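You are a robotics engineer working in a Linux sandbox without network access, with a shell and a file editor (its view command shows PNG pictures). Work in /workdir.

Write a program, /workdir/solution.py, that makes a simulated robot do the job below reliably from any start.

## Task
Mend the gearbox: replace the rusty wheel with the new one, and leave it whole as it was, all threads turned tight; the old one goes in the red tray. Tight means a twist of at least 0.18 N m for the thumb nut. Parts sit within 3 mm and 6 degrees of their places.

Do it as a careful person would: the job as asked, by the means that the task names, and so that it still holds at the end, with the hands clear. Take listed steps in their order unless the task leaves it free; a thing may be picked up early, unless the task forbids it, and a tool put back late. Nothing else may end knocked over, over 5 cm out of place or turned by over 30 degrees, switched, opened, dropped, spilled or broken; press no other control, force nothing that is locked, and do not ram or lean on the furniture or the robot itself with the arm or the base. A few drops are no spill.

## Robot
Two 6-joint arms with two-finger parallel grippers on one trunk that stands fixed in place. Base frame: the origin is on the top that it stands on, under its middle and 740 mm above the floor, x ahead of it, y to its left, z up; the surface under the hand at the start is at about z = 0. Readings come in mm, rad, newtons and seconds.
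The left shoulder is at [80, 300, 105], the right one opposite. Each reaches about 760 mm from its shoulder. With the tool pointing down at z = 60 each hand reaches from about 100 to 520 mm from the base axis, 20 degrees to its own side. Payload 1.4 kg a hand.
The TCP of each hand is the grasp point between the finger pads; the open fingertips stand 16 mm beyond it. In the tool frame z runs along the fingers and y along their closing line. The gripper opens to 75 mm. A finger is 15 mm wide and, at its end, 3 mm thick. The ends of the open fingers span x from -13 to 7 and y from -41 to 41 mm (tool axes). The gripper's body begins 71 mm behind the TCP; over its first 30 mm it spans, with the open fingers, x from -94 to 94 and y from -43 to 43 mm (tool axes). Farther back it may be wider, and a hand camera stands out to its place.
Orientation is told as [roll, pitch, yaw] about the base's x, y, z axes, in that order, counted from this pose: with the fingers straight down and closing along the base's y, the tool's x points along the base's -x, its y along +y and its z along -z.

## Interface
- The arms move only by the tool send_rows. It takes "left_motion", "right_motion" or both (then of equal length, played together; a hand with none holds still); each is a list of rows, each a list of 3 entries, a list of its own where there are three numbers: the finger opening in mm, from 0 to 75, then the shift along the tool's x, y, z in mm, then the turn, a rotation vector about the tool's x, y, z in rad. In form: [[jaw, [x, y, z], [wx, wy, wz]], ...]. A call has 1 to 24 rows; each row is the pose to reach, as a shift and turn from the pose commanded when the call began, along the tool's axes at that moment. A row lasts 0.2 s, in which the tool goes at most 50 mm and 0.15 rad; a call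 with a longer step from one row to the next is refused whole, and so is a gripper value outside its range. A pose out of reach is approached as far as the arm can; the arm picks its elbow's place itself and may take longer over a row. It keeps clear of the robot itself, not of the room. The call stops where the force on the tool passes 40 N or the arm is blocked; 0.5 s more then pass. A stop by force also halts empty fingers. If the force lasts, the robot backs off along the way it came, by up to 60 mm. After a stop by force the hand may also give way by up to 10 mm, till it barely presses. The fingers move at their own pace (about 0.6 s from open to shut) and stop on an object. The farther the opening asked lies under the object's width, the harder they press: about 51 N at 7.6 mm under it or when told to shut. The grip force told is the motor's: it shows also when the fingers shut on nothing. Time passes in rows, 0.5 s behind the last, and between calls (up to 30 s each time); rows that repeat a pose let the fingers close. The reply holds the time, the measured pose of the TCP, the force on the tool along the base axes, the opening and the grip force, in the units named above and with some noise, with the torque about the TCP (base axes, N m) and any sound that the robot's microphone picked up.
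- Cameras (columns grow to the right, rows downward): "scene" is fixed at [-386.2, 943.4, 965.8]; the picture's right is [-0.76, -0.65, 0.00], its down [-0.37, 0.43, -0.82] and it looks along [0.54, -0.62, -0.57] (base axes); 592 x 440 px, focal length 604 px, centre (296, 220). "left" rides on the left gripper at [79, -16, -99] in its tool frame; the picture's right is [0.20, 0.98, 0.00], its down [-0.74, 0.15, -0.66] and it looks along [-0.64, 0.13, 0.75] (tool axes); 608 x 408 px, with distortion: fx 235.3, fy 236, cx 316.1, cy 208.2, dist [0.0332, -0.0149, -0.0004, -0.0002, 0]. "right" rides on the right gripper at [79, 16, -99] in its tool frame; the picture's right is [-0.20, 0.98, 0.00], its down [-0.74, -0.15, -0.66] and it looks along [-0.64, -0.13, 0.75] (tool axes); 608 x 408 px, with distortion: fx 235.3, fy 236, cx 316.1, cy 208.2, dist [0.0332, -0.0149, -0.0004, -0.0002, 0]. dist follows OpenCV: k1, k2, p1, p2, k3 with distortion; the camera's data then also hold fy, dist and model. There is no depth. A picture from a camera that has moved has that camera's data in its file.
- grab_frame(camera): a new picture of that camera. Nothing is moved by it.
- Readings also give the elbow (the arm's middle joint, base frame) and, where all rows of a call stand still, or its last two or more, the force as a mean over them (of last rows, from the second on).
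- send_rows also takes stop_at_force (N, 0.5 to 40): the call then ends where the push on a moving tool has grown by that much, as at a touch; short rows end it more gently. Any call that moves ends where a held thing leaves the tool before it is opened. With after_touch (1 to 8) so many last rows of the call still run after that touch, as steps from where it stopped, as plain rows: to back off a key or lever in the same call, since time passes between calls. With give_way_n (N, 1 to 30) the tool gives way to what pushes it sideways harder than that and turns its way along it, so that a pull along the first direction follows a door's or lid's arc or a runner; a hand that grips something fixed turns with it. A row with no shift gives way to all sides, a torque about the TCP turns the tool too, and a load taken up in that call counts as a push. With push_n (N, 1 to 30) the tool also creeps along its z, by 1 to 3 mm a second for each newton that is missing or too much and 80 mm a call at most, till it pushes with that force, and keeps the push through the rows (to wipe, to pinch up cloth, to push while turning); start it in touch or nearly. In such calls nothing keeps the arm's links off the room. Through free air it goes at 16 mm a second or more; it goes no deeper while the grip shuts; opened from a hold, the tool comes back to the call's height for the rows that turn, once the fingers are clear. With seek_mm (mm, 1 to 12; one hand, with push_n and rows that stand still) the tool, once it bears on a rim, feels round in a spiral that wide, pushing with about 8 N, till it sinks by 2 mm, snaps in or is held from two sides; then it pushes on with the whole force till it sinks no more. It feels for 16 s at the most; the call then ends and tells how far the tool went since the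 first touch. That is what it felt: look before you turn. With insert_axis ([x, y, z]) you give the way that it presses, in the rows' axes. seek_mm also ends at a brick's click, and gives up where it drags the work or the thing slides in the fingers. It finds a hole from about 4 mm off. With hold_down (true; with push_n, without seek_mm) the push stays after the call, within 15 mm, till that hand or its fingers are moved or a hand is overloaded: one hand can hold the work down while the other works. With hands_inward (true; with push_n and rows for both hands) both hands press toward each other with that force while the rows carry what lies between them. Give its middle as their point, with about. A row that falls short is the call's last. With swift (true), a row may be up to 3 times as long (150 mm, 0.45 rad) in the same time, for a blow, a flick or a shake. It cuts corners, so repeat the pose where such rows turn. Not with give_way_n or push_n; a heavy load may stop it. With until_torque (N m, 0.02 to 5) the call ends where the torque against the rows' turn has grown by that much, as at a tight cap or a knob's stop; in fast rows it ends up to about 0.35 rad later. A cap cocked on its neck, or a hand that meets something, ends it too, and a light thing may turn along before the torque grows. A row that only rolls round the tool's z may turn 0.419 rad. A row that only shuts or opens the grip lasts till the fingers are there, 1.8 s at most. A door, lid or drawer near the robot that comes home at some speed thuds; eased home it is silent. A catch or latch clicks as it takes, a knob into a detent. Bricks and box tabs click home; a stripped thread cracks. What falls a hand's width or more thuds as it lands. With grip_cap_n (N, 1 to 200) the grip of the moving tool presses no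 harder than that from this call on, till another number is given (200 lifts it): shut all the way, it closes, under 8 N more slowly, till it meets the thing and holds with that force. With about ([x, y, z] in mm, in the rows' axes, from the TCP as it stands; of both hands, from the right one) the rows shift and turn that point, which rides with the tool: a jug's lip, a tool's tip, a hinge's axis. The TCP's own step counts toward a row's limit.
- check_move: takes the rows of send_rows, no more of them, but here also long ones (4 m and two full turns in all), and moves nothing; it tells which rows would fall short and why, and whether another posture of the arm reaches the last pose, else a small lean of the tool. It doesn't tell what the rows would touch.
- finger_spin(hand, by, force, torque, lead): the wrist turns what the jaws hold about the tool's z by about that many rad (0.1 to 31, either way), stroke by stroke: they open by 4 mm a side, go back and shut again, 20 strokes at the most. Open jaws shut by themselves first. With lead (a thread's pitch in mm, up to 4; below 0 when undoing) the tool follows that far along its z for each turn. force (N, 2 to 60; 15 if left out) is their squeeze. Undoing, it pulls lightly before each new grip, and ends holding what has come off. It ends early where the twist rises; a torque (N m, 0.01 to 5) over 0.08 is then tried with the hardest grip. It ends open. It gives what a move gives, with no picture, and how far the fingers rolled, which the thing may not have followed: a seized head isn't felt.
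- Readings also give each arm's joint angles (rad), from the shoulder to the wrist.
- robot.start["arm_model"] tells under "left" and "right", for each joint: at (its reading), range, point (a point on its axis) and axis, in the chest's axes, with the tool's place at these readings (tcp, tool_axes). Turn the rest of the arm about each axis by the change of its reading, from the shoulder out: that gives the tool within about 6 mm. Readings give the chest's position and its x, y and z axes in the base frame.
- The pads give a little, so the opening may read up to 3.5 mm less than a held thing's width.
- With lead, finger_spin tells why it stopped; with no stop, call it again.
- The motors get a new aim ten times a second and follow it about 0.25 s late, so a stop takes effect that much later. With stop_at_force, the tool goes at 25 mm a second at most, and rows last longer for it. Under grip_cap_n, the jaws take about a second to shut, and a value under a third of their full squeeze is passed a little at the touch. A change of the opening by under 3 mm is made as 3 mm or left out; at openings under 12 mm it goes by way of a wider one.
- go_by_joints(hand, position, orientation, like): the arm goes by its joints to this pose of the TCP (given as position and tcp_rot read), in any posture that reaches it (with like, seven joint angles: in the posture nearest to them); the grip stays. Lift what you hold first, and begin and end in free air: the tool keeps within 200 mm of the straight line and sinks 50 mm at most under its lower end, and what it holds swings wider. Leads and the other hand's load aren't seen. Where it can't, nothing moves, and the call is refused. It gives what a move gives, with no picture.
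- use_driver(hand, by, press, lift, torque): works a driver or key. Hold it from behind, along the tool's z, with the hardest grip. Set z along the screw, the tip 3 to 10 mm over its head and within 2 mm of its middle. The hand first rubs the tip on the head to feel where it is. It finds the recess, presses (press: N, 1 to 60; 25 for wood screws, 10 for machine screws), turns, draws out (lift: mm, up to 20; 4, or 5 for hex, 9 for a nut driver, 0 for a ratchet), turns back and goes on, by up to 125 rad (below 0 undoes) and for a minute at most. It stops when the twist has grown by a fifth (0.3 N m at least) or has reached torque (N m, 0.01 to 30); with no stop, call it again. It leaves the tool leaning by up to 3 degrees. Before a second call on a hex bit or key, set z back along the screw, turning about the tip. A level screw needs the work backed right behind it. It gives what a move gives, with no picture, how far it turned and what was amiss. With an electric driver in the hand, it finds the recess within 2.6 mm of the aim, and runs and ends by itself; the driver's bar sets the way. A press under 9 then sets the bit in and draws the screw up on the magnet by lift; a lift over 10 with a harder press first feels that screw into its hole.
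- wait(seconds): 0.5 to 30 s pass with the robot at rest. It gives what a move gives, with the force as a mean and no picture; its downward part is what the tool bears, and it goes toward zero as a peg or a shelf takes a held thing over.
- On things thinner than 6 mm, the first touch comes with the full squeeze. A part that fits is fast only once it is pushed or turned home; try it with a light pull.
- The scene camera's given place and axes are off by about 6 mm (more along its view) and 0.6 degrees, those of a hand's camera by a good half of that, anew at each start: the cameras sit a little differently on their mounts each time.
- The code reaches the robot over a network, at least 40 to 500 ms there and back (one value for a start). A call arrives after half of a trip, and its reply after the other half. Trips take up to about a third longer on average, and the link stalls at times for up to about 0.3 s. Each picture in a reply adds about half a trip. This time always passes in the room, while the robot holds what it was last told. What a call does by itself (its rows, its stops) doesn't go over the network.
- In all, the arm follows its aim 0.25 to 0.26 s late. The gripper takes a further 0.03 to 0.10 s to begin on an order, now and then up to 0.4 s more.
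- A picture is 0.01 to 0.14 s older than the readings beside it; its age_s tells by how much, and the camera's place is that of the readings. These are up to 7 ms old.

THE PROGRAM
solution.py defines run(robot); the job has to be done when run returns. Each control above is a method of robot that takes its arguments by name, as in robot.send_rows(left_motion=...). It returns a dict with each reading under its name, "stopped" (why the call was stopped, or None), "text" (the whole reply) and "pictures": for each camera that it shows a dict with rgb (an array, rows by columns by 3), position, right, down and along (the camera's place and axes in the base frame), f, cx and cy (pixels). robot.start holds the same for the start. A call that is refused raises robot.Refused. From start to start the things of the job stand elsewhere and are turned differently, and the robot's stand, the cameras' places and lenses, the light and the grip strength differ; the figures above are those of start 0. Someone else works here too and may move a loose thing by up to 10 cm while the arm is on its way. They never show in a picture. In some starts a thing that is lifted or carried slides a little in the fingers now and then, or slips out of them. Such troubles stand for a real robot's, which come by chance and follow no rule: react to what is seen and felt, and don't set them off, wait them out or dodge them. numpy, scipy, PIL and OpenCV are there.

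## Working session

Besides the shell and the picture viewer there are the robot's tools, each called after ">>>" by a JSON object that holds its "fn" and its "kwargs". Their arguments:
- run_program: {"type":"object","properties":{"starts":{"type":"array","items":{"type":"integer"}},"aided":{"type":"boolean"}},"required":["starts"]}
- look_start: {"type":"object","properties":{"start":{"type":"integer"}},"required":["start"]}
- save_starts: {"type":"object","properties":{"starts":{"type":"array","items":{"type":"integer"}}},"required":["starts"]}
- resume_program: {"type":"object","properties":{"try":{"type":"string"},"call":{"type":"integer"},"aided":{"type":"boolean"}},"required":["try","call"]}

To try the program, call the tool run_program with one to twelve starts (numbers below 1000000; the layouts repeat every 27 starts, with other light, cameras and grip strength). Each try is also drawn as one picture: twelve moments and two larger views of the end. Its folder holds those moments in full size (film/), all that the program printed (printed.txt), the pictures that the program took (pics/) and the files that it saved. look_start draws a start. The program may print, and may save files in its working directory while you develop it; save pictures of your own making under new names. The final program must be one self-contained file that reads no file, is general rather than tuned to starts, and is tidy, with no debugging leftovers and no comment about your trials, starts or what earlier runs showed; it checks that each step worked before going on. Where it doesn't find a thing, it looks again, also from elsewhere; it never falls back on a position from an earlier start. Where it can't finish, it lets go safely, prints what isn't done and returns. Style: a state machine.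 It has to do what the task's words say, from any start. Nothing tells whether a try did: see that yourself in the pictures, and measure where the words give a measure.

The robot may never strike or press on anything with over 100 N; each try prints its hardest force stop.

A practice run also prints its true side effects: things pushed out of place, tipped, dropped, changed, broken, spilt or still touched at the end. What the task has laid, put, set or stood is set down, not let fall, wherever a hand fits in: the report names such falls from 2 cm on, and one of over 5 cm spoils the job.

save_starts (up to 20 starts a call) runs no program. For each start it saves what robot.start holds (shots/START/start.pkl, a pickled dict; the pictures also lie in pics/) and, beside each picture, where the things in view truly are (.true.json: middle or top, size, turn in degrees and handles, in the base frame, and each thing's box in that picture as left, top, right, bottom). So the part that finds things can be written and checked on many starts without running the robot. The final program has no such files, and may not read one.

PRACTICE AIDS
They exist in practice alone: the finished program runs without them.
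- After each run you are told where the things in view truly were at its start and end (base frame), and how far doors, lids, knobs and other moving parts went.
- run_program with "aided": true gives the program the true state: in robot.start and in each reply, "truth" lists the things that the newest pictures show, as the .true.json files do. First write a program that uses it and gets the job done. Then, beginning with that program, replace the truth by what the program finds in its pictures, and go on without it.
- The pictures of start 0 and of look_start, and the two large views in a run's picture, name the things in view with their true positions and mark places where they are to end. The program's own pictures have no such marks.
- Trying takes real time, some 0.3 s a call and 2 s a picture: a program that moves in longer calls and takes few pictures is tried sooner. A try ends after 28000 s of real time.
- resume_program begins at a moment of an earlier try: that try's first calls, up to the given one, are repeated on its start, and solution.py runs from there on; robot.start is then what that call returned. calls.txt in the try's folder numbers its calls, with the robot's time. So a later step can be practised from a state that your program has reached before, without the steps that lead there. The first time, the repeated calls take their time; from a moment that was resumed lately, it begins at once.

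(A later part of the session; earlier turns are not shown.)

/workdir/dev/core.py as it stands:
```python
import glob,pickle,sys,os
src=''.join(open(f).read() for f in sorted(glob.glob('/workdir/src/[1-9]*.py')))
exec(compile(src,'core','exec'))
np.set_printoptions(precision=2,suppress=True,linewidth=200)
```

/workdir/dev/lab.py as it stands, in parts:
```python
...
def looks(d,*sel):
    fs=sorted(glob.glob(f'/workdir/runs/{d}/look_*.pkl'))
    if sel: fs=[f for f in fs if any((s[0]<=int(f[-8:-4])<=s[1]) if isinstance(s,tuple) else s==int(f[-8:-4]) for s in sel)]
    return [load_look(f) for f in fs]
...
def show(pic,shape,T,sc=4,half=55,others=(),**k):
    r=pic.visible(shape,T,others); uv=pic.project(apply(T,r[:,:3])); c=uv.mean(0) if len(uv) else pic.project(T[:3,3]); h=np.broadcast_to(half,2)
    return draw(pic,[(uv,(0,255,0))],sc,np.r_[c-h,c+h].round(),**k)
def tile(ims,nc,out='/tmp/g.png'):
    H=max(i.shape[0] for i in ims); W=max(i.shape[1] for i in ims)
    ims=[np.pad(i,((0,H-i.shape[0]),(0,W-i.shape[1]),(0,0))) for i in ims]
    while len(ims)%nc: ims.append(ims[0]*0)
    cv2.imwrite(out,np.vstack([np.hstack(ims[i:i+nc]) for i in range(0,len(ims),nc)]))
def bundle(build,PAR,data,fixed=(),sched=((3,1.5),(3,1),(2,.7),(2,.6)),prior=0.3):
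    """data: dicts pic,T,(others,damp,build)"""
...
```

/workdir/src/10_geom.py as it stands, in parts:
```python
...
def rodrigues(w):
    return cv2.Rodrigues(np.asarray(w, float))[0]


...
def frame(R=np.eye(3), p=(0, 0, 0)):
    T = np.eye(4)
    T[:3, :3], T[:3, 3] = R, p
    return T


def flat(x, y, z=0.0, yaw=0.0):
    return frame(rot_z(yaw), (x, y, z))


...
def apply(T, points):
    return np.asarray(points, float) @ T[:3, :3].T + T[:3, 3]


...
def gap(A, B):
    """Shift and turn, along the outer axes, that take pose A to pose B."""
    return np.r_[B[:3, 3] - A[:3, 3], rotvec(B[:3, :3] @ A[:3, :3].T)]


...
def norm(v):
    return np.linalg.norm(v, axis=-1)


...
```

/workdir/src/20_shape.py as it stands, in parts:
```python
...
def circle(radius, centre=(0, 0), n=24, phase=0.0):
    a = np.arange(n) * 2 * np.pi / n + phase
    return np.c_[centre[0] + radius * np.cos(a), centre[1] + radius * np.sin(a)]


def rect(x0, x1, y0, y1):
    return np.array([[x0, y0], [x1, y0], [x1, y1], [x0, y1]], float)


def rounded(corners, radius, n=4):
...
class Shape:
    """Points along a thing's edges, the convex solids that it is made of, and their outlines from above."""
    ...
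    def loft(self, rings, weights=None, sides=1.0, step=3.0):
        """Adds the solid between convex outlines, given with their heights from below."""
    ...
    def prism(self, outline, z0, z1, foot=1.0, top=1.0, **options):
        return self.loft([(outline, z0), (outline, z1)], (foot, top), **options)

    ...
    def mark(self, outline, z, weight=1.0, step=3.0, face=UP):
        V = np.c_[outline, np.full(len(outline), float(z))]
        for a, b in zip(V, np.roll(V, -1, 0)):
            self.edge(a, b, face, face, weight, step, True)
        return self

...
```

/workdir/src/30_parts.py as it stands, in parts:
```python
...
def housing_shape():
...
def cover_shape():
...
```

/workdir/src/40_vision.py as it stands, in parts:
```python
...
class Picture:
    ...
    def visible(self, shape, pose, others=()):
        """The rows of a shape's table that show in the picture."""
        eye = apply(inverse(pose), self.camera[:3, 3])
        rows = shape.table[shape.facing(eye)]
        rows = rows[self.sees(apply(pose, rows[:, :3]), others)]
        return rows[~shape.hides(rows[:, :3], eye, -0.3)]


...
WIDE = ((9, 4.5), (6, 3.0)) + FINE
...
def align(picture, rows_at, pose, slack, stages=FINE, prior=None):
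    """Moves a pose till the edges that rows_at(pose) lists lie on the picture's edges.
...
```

View /tmp/g.png

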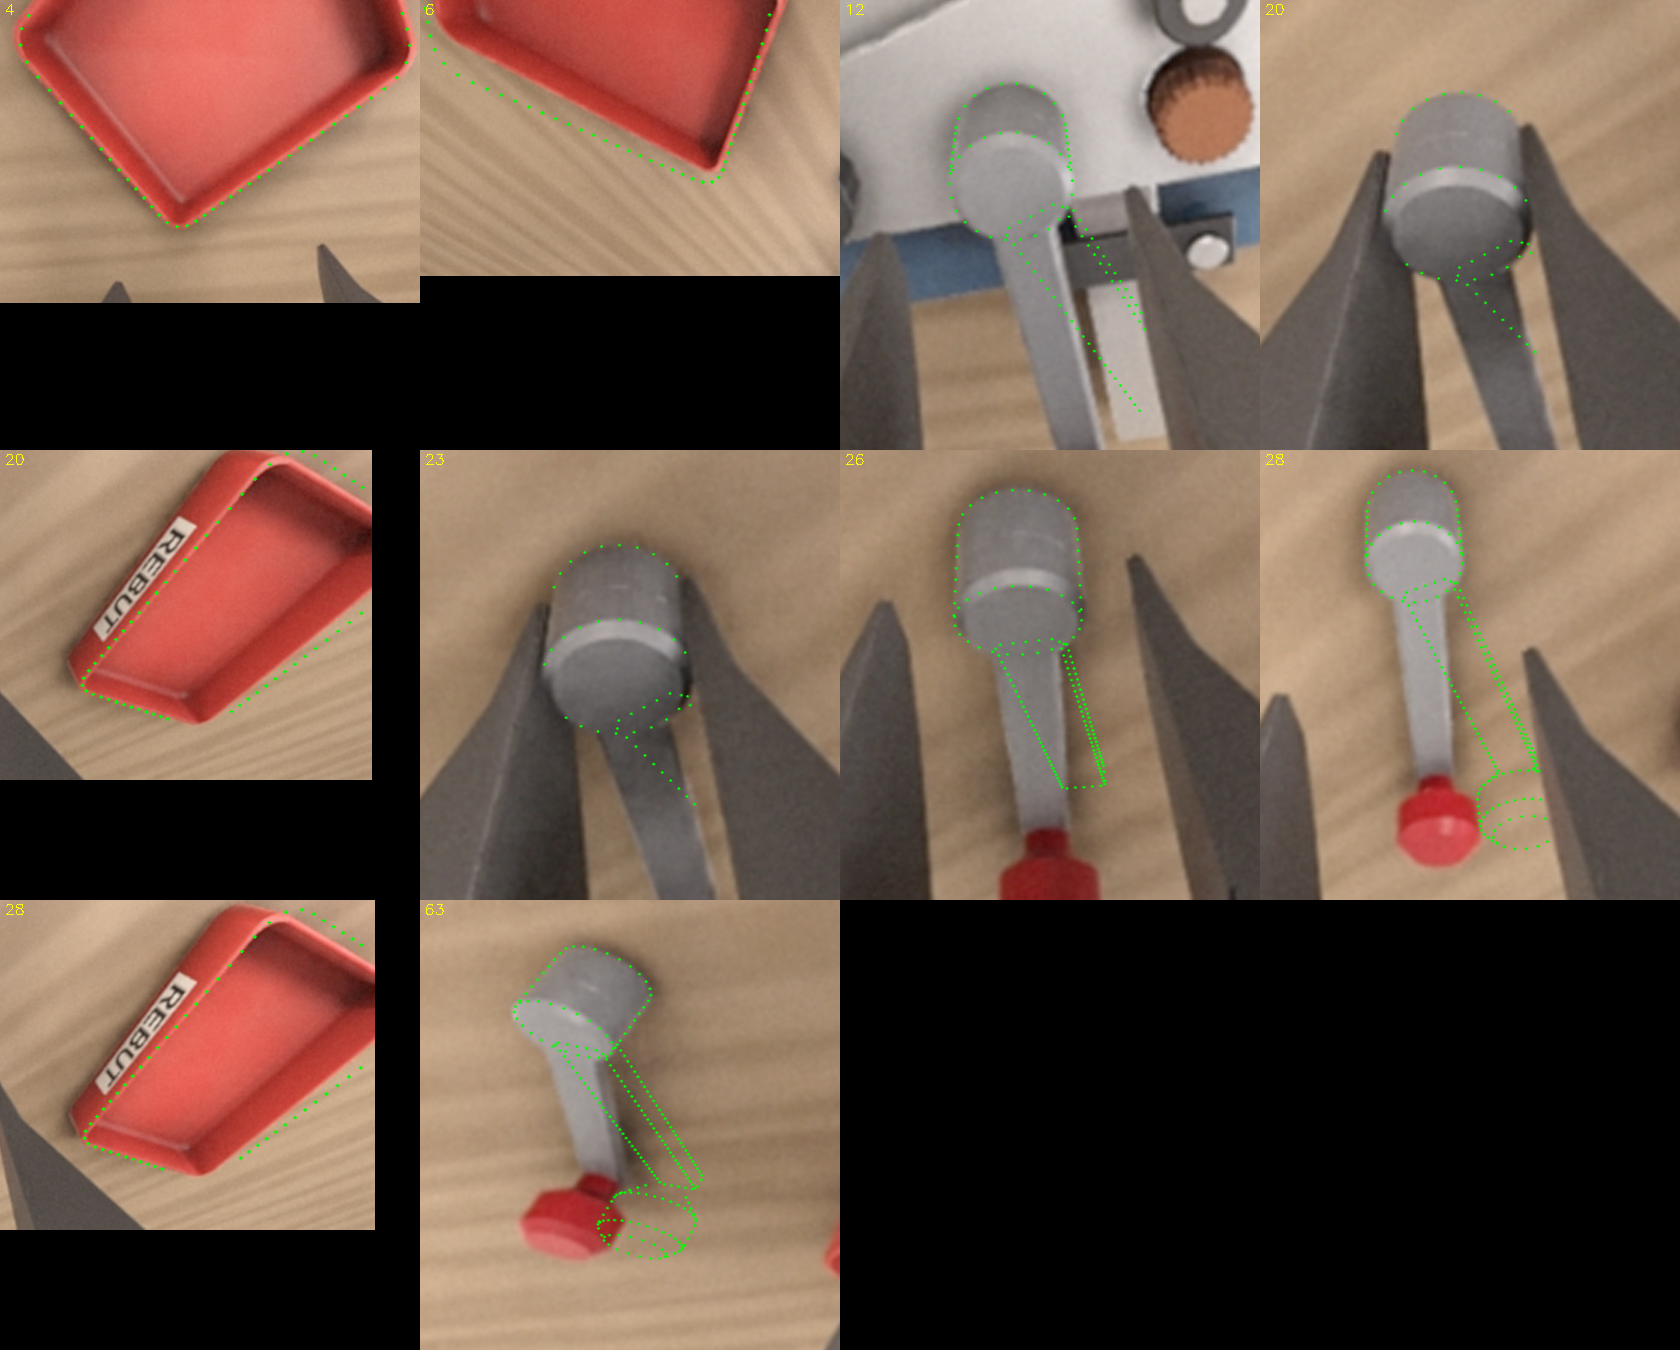

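```bash
cd /workdir && cat > /tmp/t.py <<'E'
exec(open('/workdir/dev/lab.py').read())
def crank(P):
    s=Shape(); g=P.get
    s.loft([(circle(r),z) for r,z in((g('r'),0),(g('r'),g('h')),(g('r2'),g('h2')))],(1,0.7,0.5))
    s.prism(np.array([[-g('w'),11],[g('w'),11],[g('w2'),103],[-g('w2'),103]]),g('a0'),g('a1'),foot=0,step=5.1,sides=0)
    s.loft([(circle(r,(0,g('L')),16),z) for r,z in((g('k0'),g('z0')),(g('k'),g('z1')),(g('k'),g('z2')),(g('k3'),g('z3')))],(0,.5,.5,1))
    return s
PAR=dict(r=12.9,h=22.5,r2=11.3,h2=24.5,w=7,w2=7,a0=17,a1=23,L=97,k0=7,z0=29,k=15,z1=37.6,z2=49.4,k3=11,z3=53.6)
data=[]
S=crank(PAR)
for d,sel in(('014_start0',(9,12,14,20,23,26,28,63)),('015_start1',[(1,16)]),('015_start2',[(1,16)]),('015_start3',[(1,16)]),('009_start0',[(1,60)])):
  for p in looks(d,*sel):
    T=[t for t in (p.D['truth'] or []) if t['name']=='crank']
    if not T or p.D['extra'] is None or p.D['extra']['box'] is None: continue
    t=T[0]; o=()
    if t['foot_top_z'][0]==49:
        box=p.D['extra']['box']; H=housing_shape(); pcs=[(H,np.eye(4)),(cover_shape(),flat(0,0,42)),(S,flat(21.25,0,49))]
        def rows(b):
            r=p.visible(H,b,[(s,b@a) for s,a in pcs[1:]]); return r
        box,sh=align(p,rows,box,[15,15,15,.1,.1,.1],WIDE)
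        if sh<.45 or norm(p.camera[:3,3]-box[:3,3])>290: continue
        P=box@flat(21.25,0,49); damp=[3,3,30,3e4,3e4,100]
    elif t['tilt']<5 and p.D['opening']<27 and p.D['opening']>22:
        P=flat(*apply(p.tool,[0,0,21]),np.radians(t['yaw']-15)); damp=[.1,.1,.3,2e3,2e3,100]
    elif t['tilt']==11 and d.startswith('014'): P=flat(200,-400,2.4,np.radians(t['yaw']-15))@frame(rodrigues([-.187,0,0])); damp=[.01,.01,.3,1e3,1e3,100]
    else: continue
    P2,sh=align(p,lambda P:p.visible(S,P),P,1/np.sqrt(damp),WIDE); print(d,p.n,round(sh,2),gap(P,P2))
    if sh>.3: data.append(dict(pic=p,T=P2,damp=damp,P0=P))
PAR=bundle(crank,PAR,data,fixed=('a0','k0','z0'))
S=crank(PAR)
for d in data: print(d['pic'].n,d['q'].round(2),gap(d['P0'],d['T']))
tile([show(d['pic'],S,d['T'],sc=2.5,half=(45,85),rad=11) for d in data[:14]],7)
def tray(P):
    g=P.get; return Shape().mark(rounded(rect(-g('a'),g('a'),-g('b'),g('b')),g('r')),31.5,step=6.1)
PAR=dict(a=67,b=52,r=10); S=tray(PAR); data=[]
for p in looks('014_start0',4,6,9,12,20,23,28,30,125,166):
    P=flat(333,-290,0,np.radians(-62)); P2,sh=align(p,lambda P:p.visible(S,P),P,[10,10,1,.01,.01,.1],WIDE); print(p.n,sh,gap(P,P2)); data.append(dict(pic=p,T=P2,damp=[.01,.01,1,1e4,1e4,100]))
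bundle(tray,PAR,data,fixed=('r',))
E
python3 /tmp/t.py
```

```text
014_start0 9 0.52 [ 0.01 -0.53  0.04  0.   -0.    0.  ]
014_start0 12 0.51 [ 0.06 -0.8   0.04  0.    0.    0.01]
014_start0 14 0.5 [ 0.05 -0.88  0.04  0.    0.    0.01]
014_start0 20 0.58 [-0.45 -0.25  1.64  0.01  0.01  0.02]
014_start0 23 0.46 [-0.43 -0.53  1.37  0.01  0.02  0.02]
014_start0 26 0.56 [-2.51  1.93  2.   -0.    0.03  0.  ]
014_start0 28 0.55 [-2.41  0.46  0.82  0.    0.03  0.  ]
014_start0 63 0.47 [ 1.98 -2.06 -0.19 -0.01  0.01  0.01]
015_start1 5 0.4 [-0.01 -0.45  0.05  0.   -0.   -0.02]
015_start1 9 0.56 [-0.06  0.49 -0.05 -0.    0.   -0.01]
015_start1 11 0.51 [-0.11  0.34 -0.03 -0.    0.   -0.01]
015_start1 14 0.0 [0. 0. 0. 0. 0. 0.]
015_start1 16 0.0 [0. 0. 0. 0. 0. 0.]
015_start2 5 0.37 [ 0.24 -0.17  0.03  0.    0.   -0.04]
015_start2 8 0.35 [ 0.01  0.14 -0.01  0.    0.    0.01]
015_start2 13 0.33 [ 0.06  0.26 -0.02  0.    0.    0.01]
015_start3 5 0.44 [ 0.04 -0.13  0.02  0.    0.   -0.01]
015_start3 8 0.66 [-0.18  0.39 -0.05 -0.   -0.   -0.  ]
015_start3 11 0.64 [-0.11  0.43 -0.05 -0.   -0.   -0.01]
015_start3 15 0.0 [0. 0. 0. 0. 0. 0.]
009_start0 8 0.51 [ 0.07 -0.62  0.05  0.   -0.    0.01]
009_start0 11 0.5 [ 0.1  -0.89  0.05  0.    0.    0.01]
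009_start0 13 0.48 [ 0.05 -0.8   0.04  0.    0.    0.01]
009_start0 16 0.39 [ 0.18 -0.95  0.06  0.    0.    0.03]
009_start0 18 0.42 [ 0.11 -1.01  0.06  0.    0.    0.03]
009_start0 21 0.53 [-0.8  -0.23  1.91  0.    0.02  0.04]
009_start0 23 0.53 [-0.9   0.12  1.96  0.01  0.01  0.02]
009_start0 26 0.45 [-0.88 -0.25  1.26  0.01  0.02  0.03]
3 1.5 rms 0.416 q 0.631
3 1 rms 0.354 q 0.601
2 0.7 rms 0.293 q 0.572
2 0.6 rms 0.268 q 0.554
{'r': 13.09, 'h': 24.09, 'r2': 11.11, 'h2': 26.37, 'w': 7.18, 'w2': 7.1, 'a0': 17.0, 'a1': 23.21, 'L': 97.19, 'k0': 7.0, 'z0': 29.0, 'k': 14.64, 'z1': 36.66, 'z2': 48.45, 'k3': 10.64, 'z3': 52.7}
9 0.53 [ 0.06 -0.38  0.07  0.02 -0.01  0.01]
12 0.55 [ 0.1  -0.97  0.08 -0.01 -0.01  0.01]
14 0.55 [ 0.08 -1.05  0.06 -0.01 -0.01  0.01]
20 0.6 [ 0.65 -1.12 -0.59 -0.   -0.    0.01]
23 0.49 [ 0.12 -1.1  -0.21 -0.01  0.01  0.02]
26 0.56 [-1.35  0.74 -1.11 -0.03  0.01  0.  ]
28 0.56 [-1.92 -0.22 -1.31 -0.02  0.01  0.  ]
63 0.49 [ 2.22 -1.55 -0.97 -0.02 -0.01  0.01]
5 0.53 [ 0.06  0.33  0.03  0.   -0.01 -0.11]
9 0.7 [ 0.04  0.91 -0.08  0.    0.   -0.  ]
11 0.67 [-0.03  0.91 -0.05  0.    0.   -0.01]
5 0.45 [ 0.24  0.12  0.04  0.01 -0.01 -0.02]
8 0.49 [ 0.17  0.48 -0.12  0.01 -0.    0.27]
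13 0.49 [ 0.09  0.53 -0.08  0.01 -0.01 -0.02]
5 0.52 [ 0.06  0.29 -0.02  0.   -0.01 -0.  ]
8 0.74 [-0.12  1.02 -0.1  -0.    0.    0.02]
11 0.73 [-0.07  1.08 -0.11 -0.    0.   -0.  ]
8 0.51 [ 0.08 -0.38  0.17  0.01 -0.01  0.01]
11 0.54 [ 0.08 -1.    0.11 -0.01 -0.01  0.01]
13 0.52 [ 0.03 -1.    0.1  -0.01 -0.01  0.01]
16 0.49 [ 0.06 -0.92 -0.05 -0.01 -0.    0.02]
18 0.55 [-0.01 -0.82  0.04  0.   -0.    0.03]
21 0.57 [ 0.29 -0.68 -0.2  -0.01  0.    0.03]
23 0.57 [-0.06 -0.83 -0.21 -0.01  0.    0.02]
26 0.45 [-0.15 -0.94 -0.36 -0.01  0.    0.03]
4 0.44934501745287153 [ 1.63  1.44  0.45 -0.   -0.   -0.06]
6 0.2935952222232705 [-0.81  0.28 -0.29  0.    0.   -0.07]
9 0.590824932867481 [-3.39  2.21  0.73 -0.01 -0.   -0.02]
12 0.49838827797395346 [ 0.43 -1.87  0.13 -0.   -0.    0.03]
20 0.6013217065991671 [-6.51 -6.97  1.15 -0.02  0.01 -0.  ]
23 0.0 [0. 0. 0. 0. 0. 0.]
28 0.6218448476743123 [-6.74 -6.72  0.98 -0.02  0.01  0.  ]
30 0.5060087702379379 [ 0.81 -2.64  0.25 -0.   -0.    0.04]
125 0.0 [0. 0. 0. 0. 0. 0.]
166 0.5376439510604413 [2.55 1.49 0.03 0.   0.   0.  ]
3 1.5 rms nan q 0.542
3 1 rms nan q 0.519
2 0.7 rms nan q 0.481
2 0.6 rms nan q 0.466
{'a': 67.15, 'b': 52.58, 'r': 10.0}<string>:55: RuntimeWarning: invalid value encountered in scalar divide
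```

View /tmp/g.png

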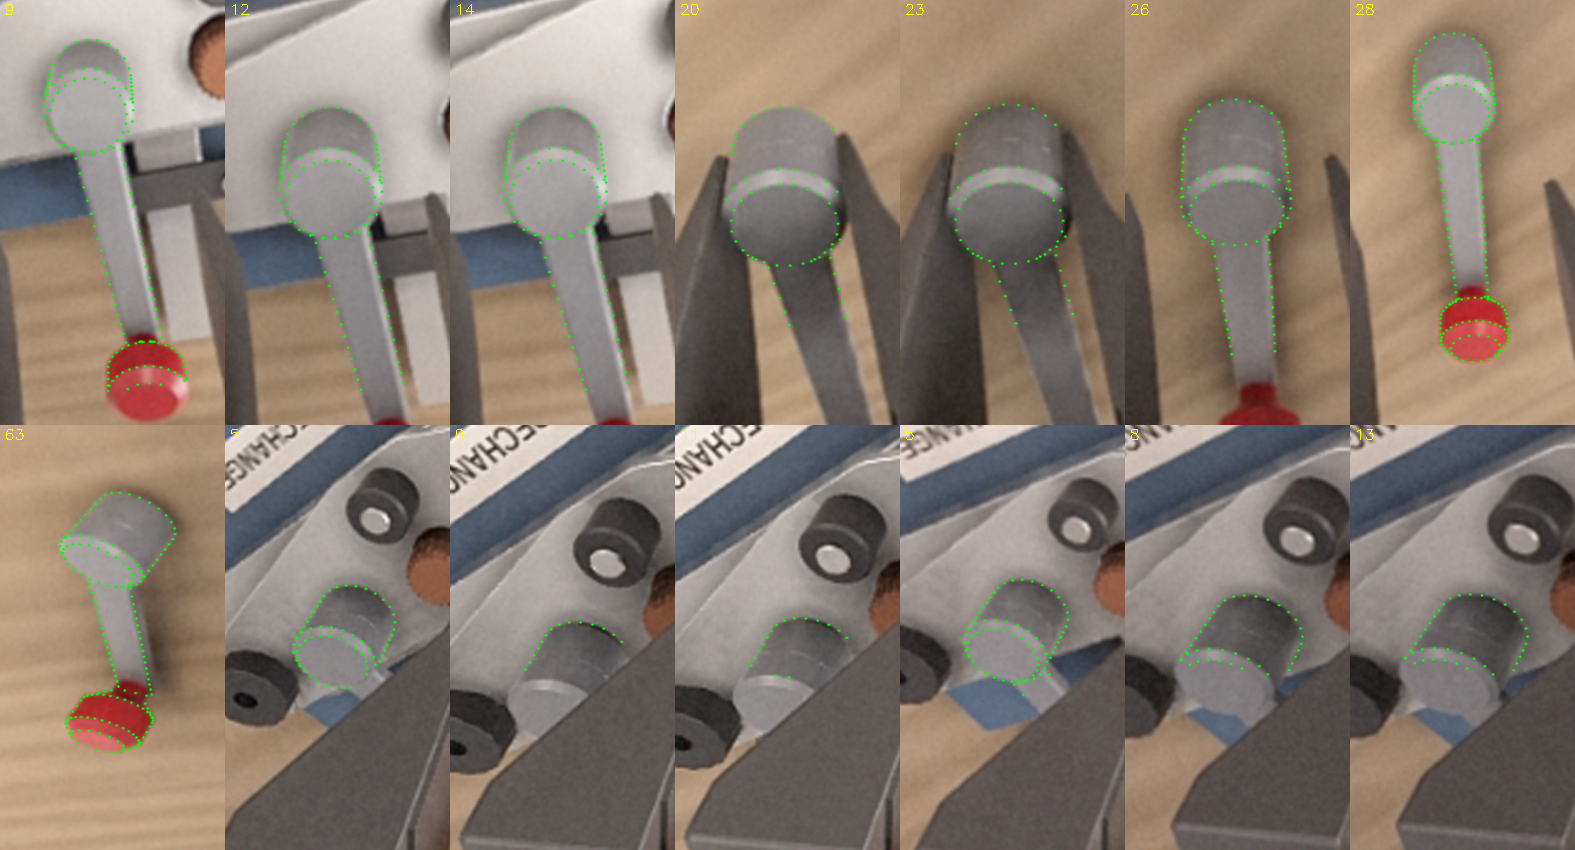

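```bash
cd /workdir && grep -E "aim-read" runs/014_start0/printed.txt | grep -vE "rolled|grip[0-9]" | cut -c1-190 | head -50; grep -E "aim-read" runs/015_start2/printed.txt | cut -c1-190 | head -12; tail -5 runs/014_start0/printed.txt | cut -c1-300; sed -n 1,12p runs/014_start0/calls.txt | cut -c1-200
```

```text
[14] over right t=18.2 p=[214.7  -54.61 104.67] tilt=[-0.25  0.05] aim-read=[-0.28 -0.11  0.29] F=[0.5, 0.9, 0.3] M=[0.01, 0.01, 0.02] jaw=45.1 gf=0.1
[16] at right t=21.1 p=[214.15 -54.96  70.07] tilt=[0.01 0.05] aim-read=[ 1.01 -0.17 -2.02] F=[-2.4, -2.6, -1.6] M=[0.06, 0.06, 0.06] jaw=45.1 gf=0.0
[18] pull right t=25.3 p=[214.67 -55.02 104.54] tilt=[-0.58 -0.62] aim-read=[ 0.41 -0.1   3.53] F=[-0.6, 0.3, -2.0] M=[0.04, 0.04, 0.02] jaw=24.8 gf=50.9
[21] pre right t=31.1 p=[ 199.87 -400.35   29.24] tilt=[-0.25 -0.47] aim-read=[ 0.3   0.33 -0.18] F=[0.0, -0.1, 0.3] M=[0.0, 0.08, 0.0] jaw=24.8 gf=51.0
[22] down right t=32.7 p=[ 199.52 -400.     20.76] tilt=[-0.32 -0.42] aim-read=[ 0.74 -0.09 -1.63] F=[0.0, 0.1, 0.5] M=[0.01, 0.06, -0.02] jaw=24.8 gf=51.1
[35] over right t=44.8 p=[ 214.53 -107.25   89.87] tilt=[ 0.14 -0.01] aim-read=[ 0.32 -0.31 -0.04] F=[-0.5, 0.7, 0.5] M=[-0.01, 0.02, -0.01] jaw=42.0 gf=0.0
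[37] at right t=47.5 p=[ 214.68 -107.91   65.84] tilt=[0.13 0.01] aim-read=[-0.29 -0.52 -1.73] F=[0.3, 0.3, 1.1] M=[-0.06, -0.01, -0.01] jaw=42.0 gf=0.0
[58] pull right t=142.2 p=[ 213.61 -108.21   78.85] tilt=[-0.17 -0.56] aim-read=[1.02 0.66 2.66] F=[-1.0, -0.1, -1.5] M=[-0.01, 0.02, 0.0] jaw=28.7 gf=51.1
[65] pre right t=153.1 p=[ 188.75 -220.33   27.42] tilt=[-0.09  0.06] aim-read=[-0.3   0.22 -2.1 ] F=[1.0, 0.0, 2.3] M=[-0.04, 0.03, 0.07] jaw=28.7 gf=50.9
[66] down right t=154.8 p=[ 188.28 -220.56   18.62] tilt=[-0.01  0.02] aim-read=[ 0.11  0.32 -3.33] F=[0.1, -2.0, 2.6] M=[-0.07, -0.02, 0.02] jaw=28.7 gf=51.2
[80] over left t=168.8 p=[213.58  43.06  90.24] tilt=[-0.06 -0.18] aim-read=[ 0.01 -0.07 -0.5 ] F=[-0.6, 1.6, -0.1] M=[-0.05, -0.03, -0.01] jaw=42.0 gf=0.1
[82] at left t=171.5 p=[213.64  42.9   65.28] tilt=[0.13 0.04] aim-read=[-0.15  0.57 -1.3 ] F=[-1.2, 4.3, -1.7] M=[-0.07, 0.03, -0.02] jaw=42.0 gf=0.1
[103] pull left t=247.8 p=[213.27  44.4   78.42] tilt=[-0.33  0.36] aim-read=[ 0.46 -1.57  3.2 ] F=[0.3, 0.3, -1.1] M=[-0.04, -0.02, -0.04] jaw=28.7 gf=51.1
[109] pre left t=255.7 p=[230.38 400.51  27.78] tilt=[ 0.03 -0.01] aim-read=[-0.74 -0.8  -2.06] F=[-0.1, -0.8, 0.0] M=[0.03, 0.07, 0.02] jaw=28.7 gf=51.4
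[110] down left t=257.4 p=[229.47 400.54  18.29] tilt=[ 0.03 -0.02] aim-read=[ 0.18 -0.79 -2.55] F=[0.8, -0.6, 1.4] M=[0.04, -0.02, 0.04] jaw=28.7 gf=51.1
[125] over left t=272.4 p=[187.98  -9.    90.74] tilt=[-0.19 -0.19] aim-read=[-0.2  -1.82 -1.08] F=[-0.4, 1.6, -1.0] M=[-0.02, 0.0, -0.04] jaw=33.6 gf=0.0
[134] at left t=281.3 p=[187.24  -9.23  67.11] tilt=[ 0.21 -0.13] aim-read=[-0.54 -1.89  0.21] F=[0.7, 0.6, -0.5] M=[-0.02, 0.0, -0.01] jaw=33.6 gf=0.0
[136] cover grip left t=282.8 p=[187.24  -9.37  67.11] tilt=[ 0.21 -0.17] aim-read=[-0.54 -1.69  0.21] F=[0.5, 1.2, 0.2] M=[-0.03, 0.05, -0.02] jaw=16.8 gf=50.9
[138] up left t=284.6 p=[187.04  -9.04  72.47] tilt=[0.04 0.2 ] aim-read=[-0.36 -1.96  2.81] F=[-0.5, 2.3, -1.3] M=[-0.03, 0.05, 0.0] jaw=16.8 gf=51.1
[140] up left t=286.3 p=[187.    -9.95  81.2 ] tilt=[0.02 0.31] aim-read=[-0.37 -1.13  2.12] F=[0.1, 0.9, -1.7] M=[0.01, 0.01, -0.01] jaw=16.8 gf=50.5
[142] up left t=288.0 p=[186.94  -9.15  86.64] tilt=[-0.13  0.61] aim-read=[-0.29 -2.    4.92] F=[1.3, 0.2, -2.5] M=[0.0, 0.05, 0.0] jaw=16.8 gf=51.2
[144] up left t=289.7 p=[187.06  -9.44  94.83] tilt=[-0.13  0.61] aim-read=[-0.4  -1.67  4.61] F=[-2.3, 2.9, -3.0] M=[-0.02, 0.01, 0.02] jaw=16.8 gf=50.9
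[156] pre left t=302.8 p=[199.47 169.47  30.15] tilt=[ 0.6  -0.07] aim-read=[-14.88   3.73  -8.37] F=[-0.6, 1.8, 5.4] M=[0.17, -0.51, 0.08] jaw=17.1 gf=51.2
[157] down left t=304.5 p=[200.49 167.82  25.55] tilt=[ 0.63 -0.36] aim-read=[-15.85   5.3  -13.76] F=[-1.4, 1.9, 11.9] M=[0.32, -0.39, 0.04] jaw=17.1 gf=50.9
[188] over left t=340.8 p=[211.55  -8.48  90.66] tilt=[ 0.06 -0.06] aim-read=[ 1.   -0.49 -0.83] F=[-0.7, 0.7, 0.6] M=[-0.02, -0.01, 0.03] jaw=36.0 gf=0.1
[191] at left t=344.4 p=[212.45  -8.81  65.34] tilt=[-0.01 -0.02] aim-read=[ 0.52  1.22 -1.52] F=[-0.2, -1.9, 0.9] M=[-0.02, -0.01, 0.05] jaw=36.0 gf=0.0
[192] wheel grip left t=345.8 p=[212.43  -9.52  64.61] tilt=[-0.05 -0.21] aim-read=[ 0.62  1.82 -0.82] F=[0.4, -2.1, 0.7] M=[0.04, -0.02, -0.01] jaw=20.3 gf=51.0
[194] up left t=347.5 p=[211.99  -8.47  67.24] tilt=[-0.25  0.08] aim-read=[1.01 0.74 4.57] F=[-1.1, 0.4, -2.5] M=[-0.04, 0.03, 0.0] jaw=20.3 gf=50.9
[196] up left t=349.3 p=[212.13  -8.62  73.8 ] tilt=[-0.36  0.16] aim-read=[0.7  0.85 6.07] F=[0.0, -0.4, -2.4] M=[-0.07, -0.04, -0.03] jaw=20.3 gf=51.1
[198] up left t=351.0 p=[211.37  -7.6   81.2 ] tilt=[-0.66  0.57] aim-read=[ 1.48 -0.13  6.56] F=[-0.7, -0.4, -3.3] M=[-0.05, 0.0, -0.04] jaw=20.3 gf=50.9
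[200] up left t=352.7 p=[211.14  -7.49  88.51] tilt=[-0.68  0.68] aim-read=[ 1.77 -0.21  7.36] F=[-0.1, 0.0, -2.4] M=[-0.04, 0.01, -0.02] jaw=20.3 gf=51.7
[205] pre left t=358.3 p=[369.57 119.7   45.65] tilt=[0.29 0.02] aim-read=[0.62 0.32 0.24] F=[-0.1, -0.3, -1.4] M=[0.03, 0.01, 0.01] jaw=20.3 gf=50.6
[206] down left t=359.9 p=[370.83 119.28  36.25] tilt=[0.18 0.04] aim-read=[-0.76  0.71 -0.26] F=[-1.6, -1.1, -1.1] M=[0.05, 0.01, 0.03] jaw=20.3 gf=50.4
[24]  left t=29.4 p=[197.43  76.58  65.87] tilt=[-0.25 -0.74] aim-read=[0. 0. 0.] F=[-0.2, 0.1, -0.2] M=[0.02, 0.15, -0.06] jaw=28.6 gf=59.4
   sight left share 0.54 moved [-0.66  0.25 -0.  ] [-0.12  0.    0.01] box [211.31 -29.3 ] -89.85
   sight left share 0.58 moved [-1.93 -1.32  0.35] [ 0.19 -0.05 -0.32] box [211.45 -29.38] -89.87
   sight left share 0.61 moved [ 0.59 -0.31  0.6 ] [-0.18 -0.3  -0.02] box [211.45 -29.38] -89.87
   sight left share 0.62 moved [ 3.44  1.53 -1.03] [0.09 0.2  0.4 ] box [211.66 -29.63] -89.91
   sight left share 0.61 moved [-2.47 -1.32  1.34] [-0.08  0.08 -0.3 ] box [211.65 -29.63] -89.91
1 0.1 s grab_frame
2 3.4 s send_rows
3 3.5 s grab_frame
4 5.1 s grab_frame
5 8.3 s send_rows
6 8.4 s grab_frame
7 11.5 s send_rows
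8 14.4 s send_rows
9 14.5 s grab_frame
10 16.0 s send_rows
11 16.8 s send_rows
12 17.0 s grab_frame
```

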